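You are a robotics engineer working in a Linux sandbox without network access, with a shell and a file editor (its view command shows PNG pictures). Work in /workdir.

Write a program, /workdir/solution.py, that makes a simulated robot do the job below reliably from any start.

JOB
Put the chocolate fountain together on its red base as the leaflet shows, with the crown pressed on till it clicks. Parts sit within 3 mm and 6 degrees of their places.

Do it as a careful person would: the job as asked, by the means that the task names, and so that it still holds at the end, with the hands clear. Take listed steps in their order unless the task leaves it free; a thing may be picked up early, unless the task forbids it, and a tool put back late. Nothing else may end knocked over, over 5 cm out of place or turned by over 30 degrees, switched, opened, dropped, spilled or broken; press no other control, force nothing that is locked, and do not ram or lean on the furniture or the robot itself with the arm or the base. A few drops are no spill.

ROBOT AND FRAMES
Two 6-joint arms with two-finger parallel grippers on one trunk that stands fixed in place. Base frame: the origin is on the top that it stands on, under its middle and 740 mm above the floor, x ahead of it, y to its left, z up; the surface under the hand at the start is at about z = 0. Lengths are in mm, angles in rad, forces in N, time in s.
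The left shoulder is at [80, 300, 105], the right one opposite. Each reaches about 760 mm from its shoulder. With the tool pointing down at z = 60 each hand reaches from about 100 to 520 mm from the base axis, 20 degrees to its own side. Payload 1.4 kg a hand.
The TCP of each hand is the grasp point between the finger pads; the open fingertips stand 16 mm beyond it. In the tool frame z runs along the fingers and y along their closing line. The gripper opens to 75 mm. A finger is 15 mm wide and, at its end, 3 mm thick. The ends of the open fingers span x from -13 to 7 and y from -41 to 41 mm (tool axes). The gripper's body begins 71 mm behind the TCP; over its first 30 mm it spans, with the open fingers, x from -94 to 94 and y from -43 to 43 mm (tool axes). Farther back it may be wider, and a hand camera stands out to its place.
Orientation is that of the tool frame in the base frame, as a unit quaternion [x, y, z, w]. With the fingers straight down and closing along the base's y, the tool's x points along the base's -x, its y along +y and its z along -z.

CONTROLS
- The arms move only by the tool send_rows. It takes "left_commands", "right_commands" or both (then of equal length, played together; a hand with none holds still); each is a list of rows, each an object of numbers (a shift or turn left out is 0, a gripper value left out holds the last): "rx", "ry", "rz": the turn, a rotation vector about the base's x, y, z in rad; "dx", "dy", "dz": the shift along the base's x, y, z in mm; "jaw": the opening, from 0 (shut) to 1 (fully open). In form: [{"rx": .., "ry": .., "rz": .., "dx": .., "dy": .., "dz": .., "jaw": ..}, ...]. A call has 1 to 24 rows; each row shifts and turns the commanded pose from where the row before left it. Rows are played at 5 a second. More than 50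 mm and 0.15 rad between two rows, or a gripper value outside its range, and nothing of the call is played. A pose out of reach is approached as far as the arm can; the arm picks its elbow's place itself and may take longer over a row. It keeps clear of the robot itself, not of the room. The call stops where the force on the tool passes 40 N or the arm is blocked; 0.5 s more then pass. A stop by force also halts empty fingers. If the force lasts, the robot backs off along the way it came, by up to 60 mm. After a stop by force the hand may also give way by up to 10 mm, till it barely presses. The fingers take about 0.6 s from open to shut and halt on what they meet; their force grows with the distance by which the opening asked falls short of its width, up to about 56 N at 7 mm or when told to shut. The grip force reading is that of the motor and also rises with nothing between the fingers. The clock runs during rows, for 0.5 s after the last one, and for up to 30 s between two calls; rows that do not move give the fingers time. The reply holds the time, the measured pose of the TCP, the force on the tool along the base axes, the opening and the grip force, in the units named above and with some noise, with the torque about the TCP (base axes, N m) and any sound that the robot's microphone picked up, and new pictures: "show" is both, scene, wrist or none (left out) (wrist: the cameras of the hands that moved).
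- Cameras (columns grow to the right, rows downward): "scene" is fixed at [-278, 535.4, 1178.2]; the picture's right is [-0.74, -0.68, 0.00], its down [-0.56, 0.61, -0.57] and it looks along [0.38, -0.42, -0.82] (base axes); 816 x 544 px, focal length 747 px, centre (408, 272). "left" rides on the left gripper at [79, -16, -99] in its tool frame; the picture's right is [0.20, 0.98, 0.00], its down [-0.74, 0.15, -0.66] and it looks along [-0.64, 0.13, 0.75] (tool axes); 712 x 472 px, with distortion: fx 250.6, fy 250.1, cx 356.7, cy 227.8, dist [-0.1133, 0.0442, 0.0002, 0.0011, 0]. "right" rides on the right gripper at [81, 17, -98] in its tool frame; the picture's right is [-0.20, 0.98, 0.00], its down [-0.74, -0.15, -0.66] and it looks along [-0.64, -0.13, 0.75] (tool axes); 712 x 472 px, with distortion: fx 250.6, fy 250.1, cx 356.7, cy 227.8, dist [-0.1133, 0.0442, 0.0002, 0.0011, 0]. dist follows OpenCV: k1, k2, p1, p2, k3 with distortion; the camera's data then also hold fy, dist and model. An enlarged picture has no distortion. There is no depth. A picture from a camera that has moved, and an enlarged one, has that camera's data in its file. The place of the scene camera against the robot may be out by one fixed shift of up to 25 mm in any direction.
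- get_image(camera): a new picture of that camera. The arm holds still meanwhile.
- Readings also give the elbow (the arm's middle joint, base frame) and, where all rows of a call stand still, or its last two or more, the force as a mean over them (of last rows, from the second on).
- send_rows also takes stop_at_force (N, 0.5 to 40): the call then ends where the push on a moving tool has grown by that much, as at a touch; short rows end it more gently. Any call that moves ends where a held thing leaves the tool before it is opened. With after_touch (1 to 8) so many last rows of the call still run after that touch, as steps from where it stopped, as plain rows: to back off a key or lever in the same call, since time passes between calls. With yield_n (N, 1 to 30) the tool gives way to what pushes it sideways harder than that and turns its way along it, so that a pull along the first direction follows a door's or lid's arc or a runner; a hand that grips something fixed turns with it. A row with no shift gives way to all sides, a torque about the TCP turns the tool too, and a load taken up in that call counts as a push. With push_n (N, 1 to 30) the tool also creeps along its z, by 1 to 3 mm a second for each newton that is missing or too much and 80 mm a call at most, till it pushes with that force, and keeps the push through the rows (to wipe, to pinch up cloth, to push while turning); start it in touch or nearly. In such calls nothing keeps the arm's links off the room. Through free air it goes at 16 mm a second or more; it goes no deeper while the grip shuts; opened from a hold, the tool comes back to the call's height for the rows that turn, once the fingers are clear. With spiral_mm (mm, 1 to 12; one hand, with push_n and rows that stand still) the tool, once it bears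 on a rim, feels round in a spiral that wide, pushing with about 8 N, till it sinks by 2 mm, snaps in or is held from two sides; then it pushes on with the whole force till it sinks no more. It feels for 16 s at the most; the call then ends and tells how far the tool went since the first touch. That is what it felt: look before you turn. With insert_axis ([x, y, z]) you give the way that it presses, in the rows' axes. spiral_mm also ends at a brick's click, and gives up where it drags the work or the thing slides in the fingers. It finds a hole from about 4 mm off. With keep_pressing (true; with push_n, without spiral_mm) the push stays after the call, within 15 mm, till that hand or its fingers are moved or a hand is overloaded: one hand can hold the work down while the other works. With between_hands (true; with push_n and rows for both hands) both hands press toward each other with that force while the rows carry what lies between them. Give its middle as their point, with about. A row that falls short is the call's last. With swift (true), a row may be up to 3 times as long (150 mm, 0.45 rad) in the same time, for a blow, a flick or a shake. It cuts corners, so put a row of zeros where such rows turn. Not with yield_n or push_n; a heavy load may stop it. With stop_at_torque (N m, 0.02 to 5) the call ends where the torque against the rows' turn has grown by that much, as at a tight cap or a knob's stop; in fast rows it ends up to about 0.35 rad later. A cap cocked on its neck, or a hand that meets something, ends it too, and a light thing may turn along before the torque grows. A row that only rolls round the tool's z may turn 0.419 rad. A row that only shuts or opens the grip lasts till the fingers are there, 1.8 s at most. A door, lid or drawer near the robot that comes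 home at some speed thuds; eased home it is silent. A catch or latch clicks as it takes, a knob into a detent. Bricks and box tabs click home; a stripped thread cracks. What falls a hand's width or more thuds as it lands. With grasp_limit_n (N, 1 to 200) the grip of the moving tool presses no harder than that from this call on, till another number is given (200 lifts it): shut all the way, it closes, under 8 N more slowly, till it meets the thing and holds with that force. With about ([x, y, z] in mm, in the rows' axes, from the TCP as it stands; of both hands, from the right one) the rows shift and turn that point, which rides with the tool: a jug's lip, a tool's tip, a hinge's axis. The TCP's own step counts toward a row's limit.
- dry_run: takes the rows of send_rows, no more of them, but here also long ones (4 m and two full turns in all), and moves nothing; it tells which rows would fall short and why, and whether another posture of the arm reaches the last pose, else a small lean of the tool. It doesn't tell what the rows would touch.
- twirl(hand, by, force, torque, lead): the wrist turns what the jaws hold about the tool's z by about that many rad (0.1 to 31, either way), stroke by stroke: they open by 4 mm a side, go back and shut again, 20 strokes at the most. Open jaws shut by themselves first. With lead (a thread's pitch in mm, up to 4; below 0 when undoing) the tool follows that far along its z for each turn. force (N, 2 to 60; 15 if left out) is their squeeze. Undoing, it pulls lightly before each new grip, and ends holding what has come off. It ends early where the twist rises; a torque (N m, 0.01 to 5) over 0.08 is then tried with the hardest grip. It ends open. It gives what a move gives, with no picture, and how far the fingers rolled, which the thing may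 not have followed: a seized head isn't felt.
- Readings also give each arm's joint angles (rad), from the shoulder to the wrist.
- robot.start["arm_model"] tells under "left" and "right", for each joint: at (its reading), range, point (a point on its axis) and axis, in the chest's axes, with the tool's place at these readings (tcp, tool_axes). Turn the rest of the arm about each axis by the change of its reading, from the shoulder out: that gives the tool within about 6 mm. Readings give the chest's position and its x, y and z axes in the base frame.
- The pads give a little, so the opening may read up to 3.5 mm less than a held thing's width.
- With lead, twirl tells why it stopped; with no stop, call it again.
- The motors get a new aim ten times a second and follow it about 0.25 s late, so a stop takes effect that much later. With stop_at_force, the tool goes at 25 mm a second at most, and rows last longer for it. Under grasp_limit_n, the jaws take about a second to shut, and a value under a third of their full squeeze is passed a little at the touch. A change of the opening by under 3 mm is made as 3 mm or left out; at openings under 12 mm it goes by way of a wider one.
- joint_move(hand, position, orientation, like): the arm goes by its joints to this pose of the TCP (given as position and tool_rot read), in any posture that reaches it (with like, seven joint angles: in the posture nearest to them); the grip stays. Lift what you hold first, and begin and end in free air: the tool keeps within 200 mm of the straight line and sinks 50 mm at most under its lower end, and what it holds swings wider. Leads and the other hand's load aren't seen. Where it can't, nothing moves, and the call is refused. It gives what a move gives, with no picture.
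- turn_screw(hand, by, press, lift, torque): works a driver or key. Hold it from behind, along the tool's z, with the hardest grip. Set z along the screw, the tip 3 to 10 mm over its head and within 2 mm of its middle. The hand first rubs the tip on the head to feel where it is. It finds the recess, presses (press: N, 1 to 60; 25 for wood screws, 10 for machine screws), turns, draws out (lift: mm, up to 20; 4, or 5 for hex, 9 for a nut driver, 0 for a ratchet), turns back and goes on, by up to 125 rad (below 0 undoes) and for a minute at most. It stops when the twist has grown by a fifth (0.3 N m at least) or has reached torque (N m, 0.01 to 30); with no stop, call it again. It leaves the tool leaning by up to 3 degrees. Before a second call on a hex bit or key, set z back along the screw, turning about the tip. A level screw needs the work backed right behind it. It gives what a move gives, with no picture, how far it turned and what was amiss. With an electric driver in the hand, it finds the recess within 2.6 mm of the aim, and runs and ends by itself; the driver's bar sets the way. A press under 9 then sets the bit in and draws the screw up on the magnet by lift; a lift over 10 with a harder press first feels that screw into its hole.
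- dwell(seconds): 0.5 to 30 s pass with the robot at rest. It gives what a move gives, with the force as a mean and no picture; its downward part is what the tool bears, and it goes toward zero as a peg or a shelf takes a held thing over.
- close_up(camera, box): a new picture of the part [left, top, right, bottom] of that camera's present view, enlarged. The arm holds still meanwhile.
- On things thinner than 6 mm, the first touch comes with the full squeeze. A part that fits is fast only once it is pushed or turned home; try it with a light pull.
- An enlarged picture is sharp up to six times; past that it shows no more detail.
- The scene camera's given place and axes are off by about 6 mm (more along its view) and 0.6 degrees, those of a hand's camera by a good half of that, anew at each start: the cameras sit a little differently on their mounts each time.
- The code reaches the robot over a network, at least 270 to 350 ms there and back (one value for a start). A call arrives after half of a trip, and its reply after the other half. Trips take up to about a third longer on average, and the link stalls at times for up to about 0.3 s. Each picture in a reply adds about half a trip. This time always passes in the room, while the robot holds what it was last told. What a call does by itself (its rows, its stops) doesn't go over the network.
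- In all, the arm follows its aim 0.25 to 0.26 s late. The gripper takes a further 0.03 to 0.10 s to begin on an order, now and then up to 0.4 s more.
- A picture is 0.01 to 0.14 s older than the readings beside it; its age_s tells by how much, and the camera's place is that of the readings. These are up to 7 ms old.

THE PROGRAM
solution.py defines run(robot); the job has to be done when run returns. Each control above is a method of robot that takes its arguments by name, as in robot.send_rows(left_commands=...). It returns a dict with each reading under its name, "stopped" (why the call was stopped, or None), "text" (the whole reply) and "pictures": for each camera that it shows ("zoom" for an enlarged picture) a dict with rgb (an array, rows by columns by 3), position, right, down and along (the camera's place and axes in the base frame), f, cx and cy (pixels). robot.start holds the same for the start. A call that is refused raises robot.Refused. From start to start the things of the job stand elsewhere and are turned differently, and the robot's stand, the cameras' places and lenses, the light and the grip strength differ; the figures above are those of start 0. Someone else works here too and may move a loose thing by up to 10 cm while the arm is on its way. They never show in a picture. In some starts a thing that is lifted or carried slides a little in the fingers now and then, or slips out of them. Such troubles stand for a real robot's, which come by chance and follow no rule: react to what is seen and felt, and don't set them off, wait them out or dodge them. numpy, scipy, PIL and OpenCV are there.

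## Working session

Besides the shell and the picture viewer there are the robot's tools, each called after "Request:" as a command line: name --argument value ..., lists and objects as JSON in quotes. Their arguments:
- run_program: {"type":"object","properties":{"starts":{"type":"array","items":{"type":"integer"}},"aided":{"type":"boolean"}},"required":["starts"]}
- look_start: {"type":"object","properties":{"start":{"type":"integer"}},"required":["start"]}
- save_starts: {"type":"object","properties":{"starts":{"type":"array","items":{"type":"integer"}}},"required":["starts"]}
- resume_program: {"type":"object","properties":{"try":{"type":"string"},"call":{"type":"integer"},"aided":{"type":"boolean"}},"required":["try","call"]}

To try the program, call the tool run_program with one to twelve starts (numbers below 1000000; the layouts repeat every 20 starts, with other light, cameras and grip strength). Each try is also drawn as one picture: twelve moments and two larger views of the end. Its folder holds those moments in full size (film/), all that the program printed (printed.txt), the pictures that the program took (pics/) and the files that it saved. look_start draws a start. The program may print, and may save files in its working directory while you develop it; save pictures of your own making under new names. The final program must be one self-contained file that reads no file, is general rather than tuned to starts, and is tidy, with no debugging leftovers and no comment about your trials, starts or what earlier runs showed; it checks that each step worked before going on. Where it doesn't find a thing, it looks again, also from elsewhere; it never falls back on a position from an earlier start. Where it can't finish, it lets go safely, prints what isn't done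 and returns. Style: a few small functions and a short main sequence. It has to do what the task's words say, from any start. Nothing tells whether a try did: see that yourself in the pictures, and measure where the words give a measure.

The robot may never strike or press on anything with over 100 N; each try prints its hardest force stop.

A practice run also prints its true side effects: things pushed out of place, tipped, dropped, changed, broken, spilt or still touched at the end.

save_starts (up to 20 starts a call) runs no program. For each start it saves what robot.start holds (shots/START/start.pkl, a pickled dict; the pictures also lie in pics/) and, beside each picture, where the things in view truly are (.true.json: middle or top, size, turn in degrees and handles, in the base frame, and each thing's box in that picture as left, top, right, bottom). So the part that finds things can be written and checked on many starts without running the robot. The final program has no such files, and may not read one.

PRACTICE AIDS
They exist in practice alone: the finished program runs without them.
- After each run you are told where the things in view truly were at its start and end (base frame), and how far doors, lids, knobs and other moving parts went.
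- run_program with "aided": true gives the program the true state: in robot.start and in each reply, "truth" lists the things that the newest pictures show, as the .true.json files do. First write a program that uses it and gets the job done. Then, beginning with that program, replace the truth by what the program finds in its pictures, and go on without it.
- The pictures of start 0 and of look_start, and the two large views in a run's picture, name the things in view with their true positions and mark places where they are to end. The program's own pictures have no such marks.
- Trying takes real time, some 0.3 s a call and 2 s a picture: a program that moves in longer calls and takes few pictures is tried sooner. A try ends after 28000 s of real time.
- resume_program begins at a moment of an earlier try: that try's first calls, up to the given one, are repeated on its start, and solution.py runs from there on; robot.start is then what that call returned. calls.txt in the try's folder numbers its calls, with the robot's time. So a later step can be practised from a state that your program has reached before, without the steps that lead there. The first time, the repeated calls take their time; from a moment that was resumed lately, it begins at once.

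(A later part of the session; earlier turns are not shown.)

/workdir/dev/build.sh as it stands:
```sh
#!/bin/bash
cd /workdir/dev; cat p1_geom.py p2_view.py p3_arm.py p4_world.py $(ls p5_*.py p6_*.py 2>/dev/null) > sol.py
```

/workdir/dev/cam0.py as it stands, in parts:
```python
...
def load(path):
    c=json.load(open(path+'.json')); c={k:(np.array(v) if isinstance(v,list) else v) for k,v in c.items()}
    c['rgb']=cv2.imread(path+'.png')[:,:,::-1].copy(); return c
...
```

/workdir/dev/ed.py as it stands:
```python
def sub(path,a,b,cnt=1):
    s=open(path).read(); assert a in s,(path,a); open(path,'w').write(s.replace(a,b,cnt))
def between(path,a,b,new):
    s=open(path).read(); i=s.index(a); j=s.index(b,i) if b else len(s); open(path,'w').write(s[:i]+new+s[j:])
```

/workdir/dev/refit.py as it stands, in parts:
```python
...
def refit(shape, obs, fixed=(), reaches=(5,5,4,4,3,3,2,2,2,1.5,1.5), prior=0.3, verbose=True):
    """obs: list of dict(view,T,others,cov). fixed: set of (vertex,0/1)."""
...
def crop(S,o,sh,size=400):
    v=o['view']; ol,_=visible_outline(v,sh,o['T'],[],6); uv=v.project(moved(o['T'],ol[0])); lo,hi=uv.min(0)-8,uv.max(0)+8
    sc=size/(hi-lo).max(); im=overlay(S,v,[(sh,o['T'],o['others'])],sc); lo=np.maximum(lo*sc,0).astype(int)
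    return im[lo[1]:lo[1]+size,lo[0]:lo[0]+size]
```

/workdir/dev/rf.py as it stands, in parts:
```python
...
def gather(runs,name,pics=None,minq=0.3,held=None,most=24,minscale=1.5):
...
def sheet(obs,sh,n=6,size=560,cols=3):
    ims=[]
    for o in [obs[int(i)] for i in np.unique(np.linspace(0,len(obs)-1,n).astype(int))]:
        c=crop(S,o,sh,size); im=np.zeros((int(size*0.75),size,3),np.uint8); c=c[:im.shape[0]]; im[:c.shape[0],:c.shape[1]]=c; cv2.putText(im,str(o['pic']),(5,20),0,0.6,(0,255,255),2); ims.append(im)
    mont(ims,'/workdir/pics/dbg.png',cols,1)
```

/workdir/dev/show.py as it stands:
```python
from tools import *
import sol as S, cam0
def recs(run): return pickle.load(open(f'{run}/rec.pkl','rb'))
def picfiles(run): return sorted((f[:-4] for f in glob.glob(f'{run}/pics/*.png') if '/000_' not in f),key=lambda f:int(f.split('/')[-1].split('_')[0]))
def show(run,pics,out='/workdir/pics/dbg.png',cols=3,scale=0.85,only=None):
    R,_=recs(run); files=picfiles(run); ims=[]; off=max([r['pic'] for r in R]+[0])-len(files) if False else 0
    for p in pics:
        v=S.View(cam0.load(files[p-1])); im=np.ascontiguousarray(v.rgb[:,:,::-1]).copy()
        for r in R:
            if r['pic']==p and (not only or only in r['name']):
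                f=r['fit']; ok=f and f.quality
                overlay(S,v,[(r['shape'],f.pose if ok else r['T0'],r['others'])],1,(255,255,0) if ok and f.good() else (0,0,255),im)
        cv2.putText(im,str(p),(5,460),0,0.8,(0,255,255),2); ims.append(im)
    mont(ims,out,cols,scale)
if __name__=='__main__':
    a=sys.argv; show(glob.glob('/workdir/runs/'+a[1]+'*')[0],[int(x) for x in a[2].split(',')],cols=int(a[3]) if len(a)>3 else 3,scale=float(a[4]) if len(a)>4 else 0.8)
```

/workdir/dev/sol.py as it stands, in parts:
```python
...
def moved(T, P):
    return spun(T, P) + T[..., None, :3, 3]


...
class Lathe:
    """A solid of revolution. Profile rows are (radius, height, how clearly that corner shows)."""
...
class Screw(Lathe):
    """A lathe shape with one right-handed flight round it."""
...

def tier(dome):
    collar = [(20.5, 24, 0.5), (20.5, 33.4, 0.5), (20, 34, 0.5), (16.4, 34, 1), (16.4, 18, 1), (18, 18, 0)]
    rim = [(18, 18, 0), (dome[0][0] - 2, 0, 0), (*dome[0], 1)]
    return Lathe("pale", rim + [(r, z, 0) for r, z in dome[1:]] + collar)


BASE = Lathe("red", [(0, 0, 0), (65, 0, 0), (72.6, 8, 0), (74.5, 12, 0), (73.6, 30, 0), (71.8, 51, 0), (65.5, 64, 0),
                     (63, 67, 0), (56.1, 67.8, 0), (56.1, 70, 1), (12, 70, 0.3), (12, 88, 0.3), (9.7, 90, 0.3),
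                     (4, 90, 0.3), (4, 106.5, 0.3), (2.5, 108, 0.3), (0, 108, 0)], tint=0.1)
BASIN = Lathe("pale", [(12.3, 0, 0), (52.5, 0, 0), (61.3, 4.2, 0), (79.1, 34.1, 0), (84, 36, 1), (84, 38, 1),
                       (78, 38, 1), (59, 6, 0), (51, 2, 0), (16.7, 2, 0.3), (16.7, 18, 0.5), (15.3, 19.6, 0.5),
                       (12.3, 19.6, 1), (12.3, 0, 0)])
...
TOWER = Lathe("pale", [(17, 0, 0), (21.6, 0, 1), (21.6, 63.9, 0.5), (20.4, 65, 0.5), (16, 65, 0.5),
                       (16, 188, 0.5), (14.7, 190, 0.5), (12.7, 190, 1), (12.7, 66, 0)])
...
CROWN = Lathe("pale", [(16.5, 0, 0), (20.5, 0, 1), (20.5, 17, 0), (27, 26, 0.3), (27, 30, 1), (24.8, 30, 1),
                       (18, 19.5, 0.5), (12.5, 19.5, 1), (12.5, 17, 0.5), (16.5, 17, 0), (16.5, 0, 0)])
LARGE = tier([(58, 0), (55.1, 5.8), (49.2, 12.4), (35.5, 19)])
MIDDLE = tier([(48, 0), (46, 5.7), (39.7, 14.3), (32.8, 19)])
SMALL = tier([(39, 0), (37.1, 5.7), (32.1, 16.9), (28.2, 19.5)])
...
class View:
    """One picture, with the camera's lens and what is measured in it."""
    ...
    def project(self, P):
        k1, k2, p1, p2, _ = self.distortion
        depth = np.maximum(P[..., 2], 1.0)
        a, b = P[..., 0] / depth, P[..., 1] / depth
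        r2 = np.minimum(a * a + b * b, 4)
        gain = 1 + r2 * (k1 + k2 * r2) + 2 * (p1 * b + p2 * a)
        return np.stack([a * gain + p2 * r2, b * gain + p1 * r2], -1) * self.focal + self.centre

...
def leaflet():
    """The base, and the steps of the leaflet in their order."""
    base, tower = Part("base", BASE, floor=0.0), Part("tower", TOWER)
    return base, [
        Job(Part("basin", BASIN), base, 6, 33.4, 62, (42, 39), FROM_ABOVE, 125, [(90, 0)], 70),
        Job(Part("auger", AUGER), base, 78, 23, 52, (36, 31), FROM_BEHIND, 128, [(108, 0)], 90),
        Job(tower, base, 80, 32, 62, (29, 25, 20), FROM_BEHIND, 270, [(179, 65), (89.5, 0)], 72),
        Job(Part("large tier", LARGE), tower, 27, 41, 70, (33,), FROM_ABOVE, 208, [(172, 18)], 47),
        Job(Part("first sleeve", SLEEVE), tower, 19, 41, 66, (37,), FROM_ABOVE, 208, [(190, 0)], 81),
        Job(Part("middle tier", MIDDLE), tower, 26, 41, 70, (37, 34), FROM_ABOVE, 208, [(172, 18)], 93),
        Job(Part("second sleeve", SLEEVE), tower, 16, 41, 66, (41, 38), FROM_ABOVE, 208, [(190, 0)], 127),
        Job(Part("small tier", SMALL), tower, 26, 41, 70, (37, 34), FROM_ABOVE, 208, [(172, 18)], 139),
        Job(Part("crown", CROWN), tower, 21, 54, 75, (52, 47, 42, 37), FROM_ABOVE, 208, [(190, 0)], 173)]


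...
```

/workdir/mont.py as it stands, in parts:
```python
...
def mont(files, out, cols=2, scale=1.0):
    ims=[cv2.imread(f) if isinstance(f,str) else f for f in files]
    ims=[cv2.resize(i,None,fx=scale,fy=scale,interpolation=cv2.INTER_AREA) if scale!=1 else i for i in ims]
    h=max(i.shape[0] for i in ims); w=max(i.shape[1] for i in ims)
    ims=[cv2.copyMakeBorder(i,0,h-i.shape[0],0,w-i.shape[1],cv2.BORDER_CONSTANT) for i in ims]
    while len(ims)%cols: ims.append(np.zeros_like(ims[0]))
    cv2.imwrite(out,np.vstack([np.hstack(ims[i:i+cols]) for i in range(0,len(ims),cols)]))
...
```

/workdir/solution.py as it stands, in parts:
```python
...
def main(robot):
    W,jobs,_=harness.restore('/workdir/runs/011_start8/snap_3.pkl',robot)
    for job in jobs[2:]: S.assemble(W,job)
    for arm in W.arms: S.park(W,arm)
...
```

View /workdir/pics/dbg.png

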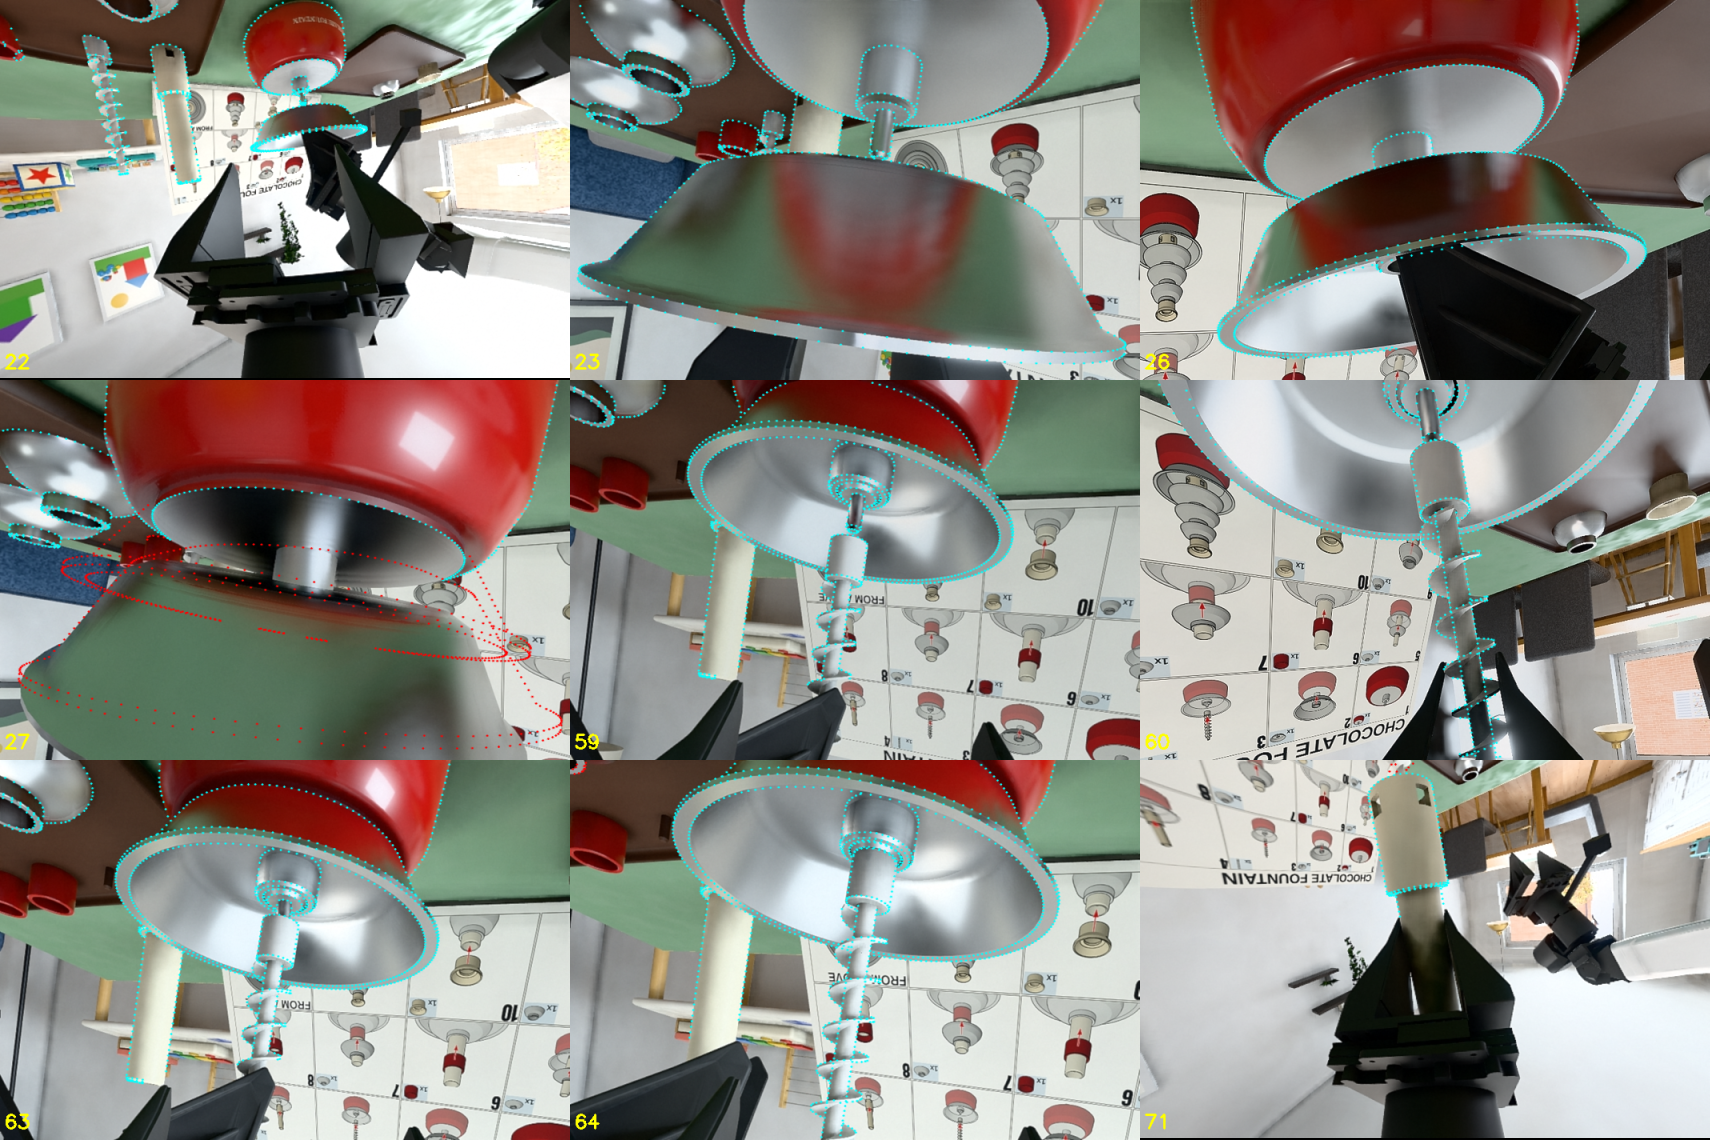

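```bash
cd /workdir/dev; python3 - <<'E'
from ed import *
between('show.py','def picfiles','def show(','''def picfiles(run):
    f=sorted((f[:-4] for f in glob.glob(f'{run}/pics/*.png') if '/000_' not in f),key=lambda f:int(f.split('/')[-1].split('_')[0]))
    n=sum(c[1] in ('get_image','close_up') for c in recs(run)[1]); return f[len(f)-n:]
''')
E
python3 - <<'E'
from rf import *
runs=['/workdir/runs/012_start8']
obs=gather(runs,'sleeve',minscale=3,most=30)
sh=Lathe("red", [(17, 0, 0), (19.8,0,0.5),(20.5, 0.7, 0.5), (20.5, 29.3, 0.5), (19.8, 30, 0.5), (17, 30, 1), (17, 0, 0)], 0.9)
sh=refit(sh,obs,fixed={(2,0),(3,0)})
sheet(obs,sh,n=8,size=440,cols=4)
E
```

```text
q [0.81 0.74 0.49 0.48 0.49 0.53 0.68 0.72 0.54 0.56 0.5  0.65 0.68 0.7  0.49 0.55 0.61 0.7  0.67 0.53 0.64 0.64 0.43 0.58 0.76 0.83 0.7  0.73 0.67 0.59]
[(17.0, 0.0, 0.0), (20.3, 0.0, 0.5), (20.5, 0.1, 0.5), (20.5, 30.0, 0.5), (20.2, 30.0, 0.5), (17.3, 30.0, 1.0), (17.3, 0.0, 0.0)]
```

View /workdir/pics/dbg.png

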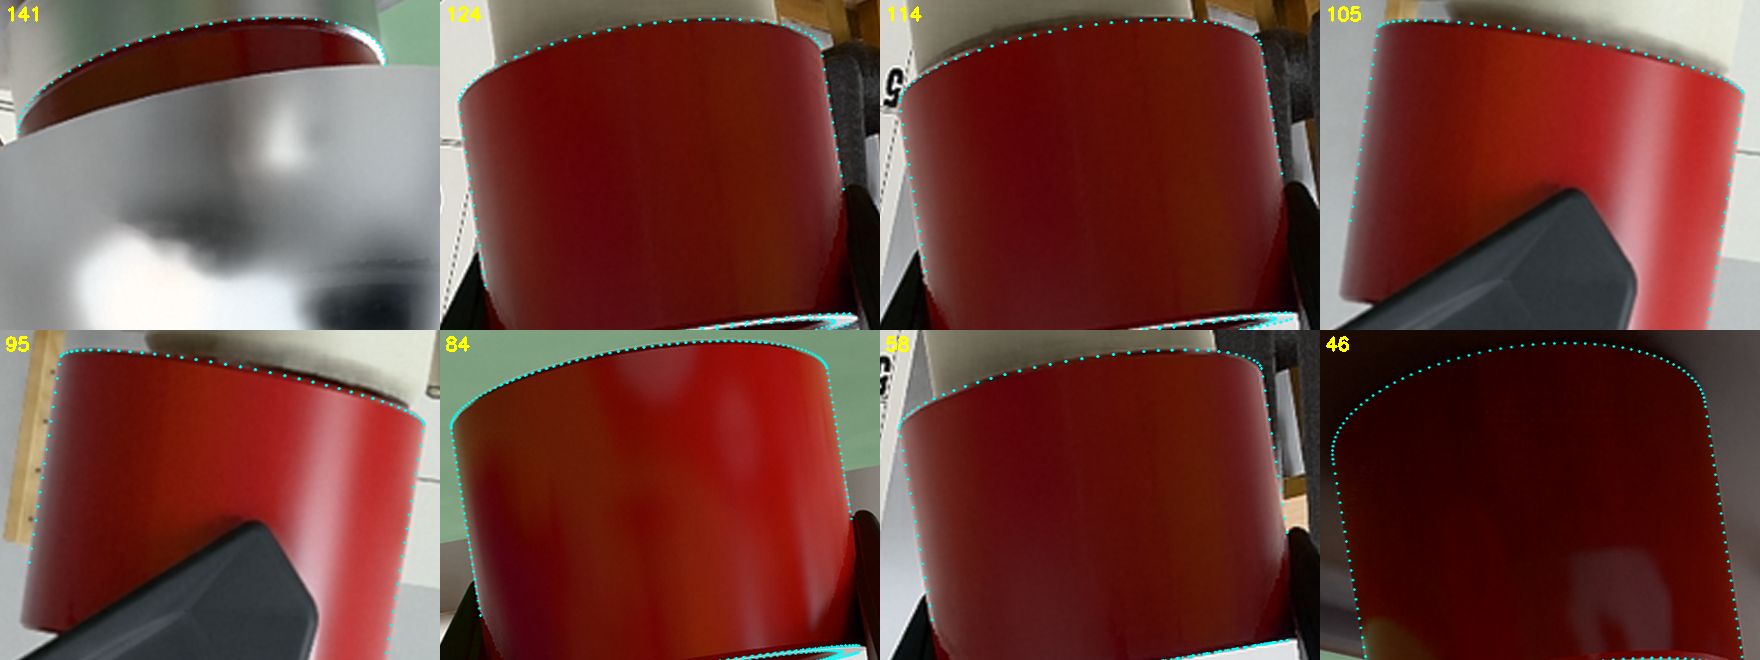

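```bash
cd /workdir/dev; python3 - <<'E'
from rf import *
runs=['/workdir/runs/011_start8','/workdir/runs/012_start8']
out={}
for name,sh,fixed,ms in (('tower',TOWER,{(1,0),(2,0)},2.5),('large',LARGE,{(2,0),(7,0),(6,0)},2),('middle',MIDDLE,{(2,0),(7,0),(6,0)},2),('small',SMALL,{(2,0),(7,0),(6,0)},2),('crown',CROWN,{(3,0),(4,0)},2.5),('base',BASE,{(3,0)},1.8),('basin',BASIN,{(4,0),(5,0)},2)):
    obs=gather(runs,name,minscale=ms,most=26); print(name,len(obs))
    new=refit(sh,obs,fixed=fixed,reaches=(3,3,3,2,2,2,2,1.5,1.5))
    obs.sort(key=lambda o:-o['sup']); pick=obs[:12:3]; ims=[]
    for o in pick:
        c=crop(S,o,new,440); im=np.zeros((270,440,3),np.uint8); c=c[:270]; im[:c.shape[0],:c.shape[1]]=c; cv2.putText(im,name+str(o['pic']),(5,20),0,0.6,(0,255,255),2); ims.append(im)
    out[name]=ims
mont(sum([out[k] for k in ('large','middle','small','crown')],[]),'/workdir/pics/dbg.png',4,1)
E
```

```text
tower 26
q [0.6  0.6  0.56 0.69 0.64 0.72 0.68 0.74 0.49 0.52 0.63 0.7  0.72 0.44 0.93 0.76 0.59 0.66 0.65 0.73 0.46 0.74 0.65 0.62 0.56 0.63]
[(17.0, -0.0, 0.0), (21.6, -0.0, 1.0), (21.6, 64.5, 0.5), (20.5, 65.5, 0.5), (16.0, 65.5, 0.5), (16.0, 188.0, 0.5), (14.5, 190.0, 0.5), (12.7, 190.0, 1.0), (12.7, 66.0, 0.0)]
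large 22
q [0.59 0.41 0.4  0.58 0.73 0.73 0.56 0.6  0.59 0.61 0.58 0.69 0.68 0.64 0.68 0.65 0.71 0.68 0.74 0.71 0.59 0.66]
[(18.0, 18.0, 0.0), (57.8, -0.0, 0.0), (58.0, -0.0, 1.0), (56.0, 5.9, 0.0), (46.4, 14.6, 0.0), (38.4, 18.6, 0.0), (20.5, 24.0, 0.5), (20.5, 33.5, 0.5), (19.9, 34.0, 0.5), (16.4, 34.0, 1.0), (16.4, 17.8, 1.0), (18.0, 17.8, 0.0)]
middle 26
q [0.6  0.7  0.69 0.64 0.67 0.74 0.72 0.69 0.71 0.73 0.56 0.7  0.67 0.67 0.7  0.69 0.72 0.72 0.61 0.62 0.62 0.67 0.66 0.74 0.66 0.74]
[(18.0, 18.0, 0.0), (46.3, -0.0, 0.0), (48.0, -0.0, 1.0), (46.0, 6.0, 0.0), (37.6, 16.9, 0.0), (33.1, 18.8, 0.0), (20.5, 24.0, 0.5), (20.5, 33.5, 0.5), (20.0, 34.0, 0.5), (16.5, 34.0, 1.0), (16.5, 17.7, 1.0), (18.0, 17.7, 0.0)]
small 22
q [0.62 0.75 0.73 0.74 0.63 0.75 0.63 0.76 0.58 0.5  0.55 0.74 0.74 0.68 0.73 0.69 0.77 0.68 0.73 0.6  0.58 0.65]
[(18.0, 18.0, 0.0), (37.3, -0.0, 0.0), (39.0, -0.0, 1.0), (36.9, 6.2, 0.0), (32.0, 17.0, 0.0), (28.2, 19.3, 0.0), (20.5, 24.0, 0.5), (20.5, 33.5, 0.5), (20.0, 34.0, 0.5), (16.5, 34.0, 1.0), (16.5, 17.8, 1.0), (18.0, 17.8, 0.0)]
crown 13
q [0.65 0.6  0.51 0.53 0.59 0.7  0.57 0.61 0.58 0.63 0.78 0.78 0.71]
[(16.5, -0.0, 0.0), (20.5, -0.0, 1.0), (20.5, 17.0, 0.0), (27.0, 26.0, 0.3), (27.0, 30.0, 1.0), (24.9, 30.0, 1.0), (17.9, 19.5, 0.5), (12.0, 19.5, 1.0), (12.0, 17.3, 0.5), (16.5, 17.3, 0.0), (16.5, 0.0, 0.0)]
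base 26
q [0.44 0.58 0.52 0.54 0.75 0.76 0.54 0.56 0.74 0.75 0.76 0.55 0.55 0.74 0.75 0.65 0.6  0.67 0.66 0.61 0.64 0.43 0.74 0.72 0.68 0.45]
[(0.0, 0.0, 0.0), (64.8, 0.0, 0.0), (72.5, 7.9, 0.0), (74.5, 12.6, 0.0), (73.1, 30.4, 0.0), (71.5, 51.7, 0.0), (63.9, 65.4, 0.0), (62.2, 67.0, 0.0), (55.7, 67.4, 0.0), (55.7, 69.4, 1.0), (11.8, 69.4, 0.3), (11.8, 87.3, 0.3), (9.7, 89.4, 0.3), (4.0, 89.4, 0.3), (4.0, 105.9, 0.3), (1.6, 108.0, 0.3), (0.0, 108.0, 0.0)]
basin 26
q [0.41 0.47 0.5  0.46 0.49 0.59 0.59 0.6  0.57 0.62 0.67 0.63 0.63 0.65 0.57 0.54 0.67 0.47 0.53 0.47 0.48 0.51 0.39 0.38 0.38 0.47]
[(12.3, 0.0, 0.0), (52.5, 0.0, 0.0), (61.3, 4.3, 0.0), (79.2, 34.1, 0.0), (84.0, 35.9, 1.0), (84.0, 38.0, 1.0), (77.1, 38.0, 1.0), (59.0, 6.0, 0.0), (51.0, 2.4, 0.0), (16.7, 2.4, 0.3), (16.7, 18.0, 0.5), (15.1, 19.4, 0.5), (12.3, 19.4, 1.0), (12.3, 0.0, 0.0)]
```

View /workdir/pics/dbg.png

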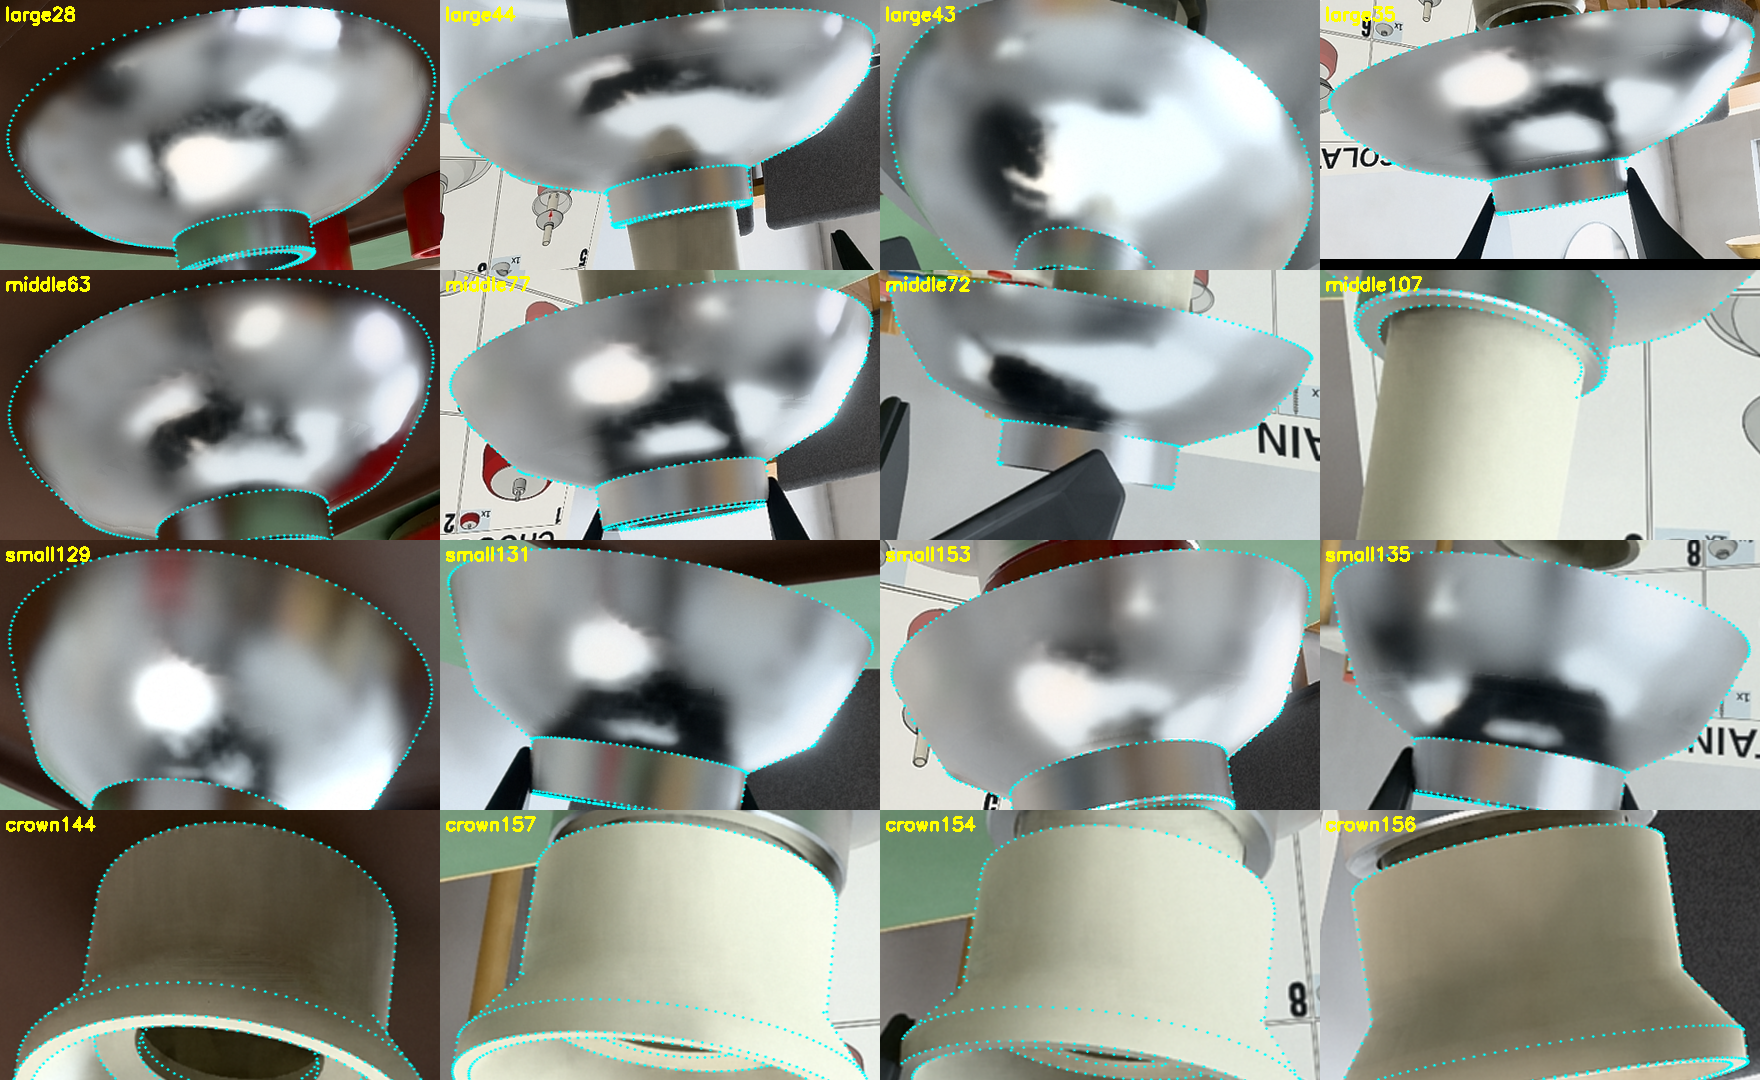

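```bash
cd /workdir/dev; python3 - <<'E'
from ed import *
between('p1_geom.py','def tier(','TIERS =','''def tier(radius):
    return Lathe("pale", [(18, 18, 0), (radius - 1.5, 0, 0), (radius, 0, 1), (radius - 2, 6, 0), (0.61 * radius + 8.25, 17, 0),
                          (20.5, 24, 0.5), (20.5, 34, 1), (16.5, 34, 1), (16.5, 18, 1), (18, 18, 0)])


BASE = Lathe("red", [(0, 0, 0), (65.2, 0, 0), (73, 8, 0), (75, 12.6, 0), (73.6, 30.6, 0), (72, 52, 0), (64.3, 65.8, 0),
                     (62.6, 67.4, 0), (56, 68, 0), (56, 70, 1), (12, 70, 0.3), (12, 88, 0.3), (10, 90, 0.3),
                     (4, 90, 0.3), (4, 106, 0.3), (2, 108, 0.3), (0, 108, 0)], tint=0.1)
BASIN = Lathe("pale", [(12.3, 0, 0), (52.5, 0, 0), (61.3, 4.3, 0), (79.2, 34.1, 0), (84, 36, 1), (84, 38, 1),
                       (77.5, 38, 1), (59, 7, 0), (51, 4, 0), (16.7, 4, 0.3), (16.7, 18, 0.5), (15.2, 19.6, 0.5),
                       (12.3, 19.6, 1), (12.3, 0, 0)])
AUGER = Screw("pale", [(4.4, 0, 0), (10, 0, 1), (10, 21, 1), (4.4, 21, 0), (4.4, 165, 1), (0, 165, 0)])
TOWER = Lathe("pale", [(17, 0, 0), (21.6, 0, 1), (21.6, 64.3, 0.5), (20.5, 65.3, 0.5), (16, 65.3, 0.5),
                       (16, 188, 0.5), (14.5, 190, 0.5), (12.7, 190, 1), (12.7, 66, 0)])
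SLEEVE = Lathe("red", [(17, 0, 0), (20.5, 0, 1), (20.5, 30, 1), (17, 30, 1), (17, 0, 0)], tint=0.9)
CROWN = Lathe("pale", [(16.5, 0, 0), (20.5, 0, 1), (20.5, 17, 0), (27, 26, 0.3), (27, 30, 1), (24.9, 30, 1),
                       (18, 19.5, 0.5), (12, 19.5, 1), (12, 17, 0.5), (16.5, 17, 0), (16.5, 0, 0)])
LARGE, MIDDLE, SMALL = tier(58), tier(48), tier(39)
''')
sub('p1_geom.py','''LARGE, MIDDLE, SMALL = tier(58), tier(48), tier(39)
TIERS = LARGE, MIDDLE, SMALL
''','''TIERS = LARGE, MIDDLE, SMALL = tier(58), tier(48), tier(39)

''')
E
bash build.sh; python3 - <<'E'
from tools import *
import show, sol as S, cam0
from sol import *
ims=[]
for run,pics in (('/workdir/runs/012_start8',None),):
    R,C=show.recs(run); files=show.picfiles(run)
    for r in R:
        if r['held'] and r['fit'] and r['name'] in('first sleeve','crown') and 'zoom' not in files[r['pic']-1] and np.linalg.norm(r['T0'][:3,3])>220:
            v=S.View(cam0.load(files[r['pic']-1])); hulls=r['others'][-6:]
            H=hulls[0][1] if r['side']=='right' else hulls[3][1]
            im=cv2.resize(np.ascontiguousarray(v.rgb[:,:,::-1]),None,fx=4,fy=4,interpolation=cv2.INTER_CUBIC)
            sg=-1 if r['side']=='right' else 1
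            G=np.array([[x,sg*0,z] for x in range(40,141,20) for z in range(-160,-59,20)],float)
            uv=(v.project(moved(H,G))+0.5)*4
            for g,u in zip(G,uv):
                cv2.circle(im,tuple(u.astype(int)),2,(0,255,255),-1)
                if g[0] in(80,120) and g[2] in (-80,-120): cv2.putText(im,f'{g[0]:.0f},{g[2]:.0f}',tuple(u.astype(int)),0,0.4,(0,0,255))
            c=uv.mean(0).astype(int); ims.append(im[max(c[1]-300,0):c[1]+300,max(c[0]-350,0):c[0]+350])
mont(ims[:2],'/workdir/pics/dbg.png',2,1); print(len(ims))
E
```

```text
2
```

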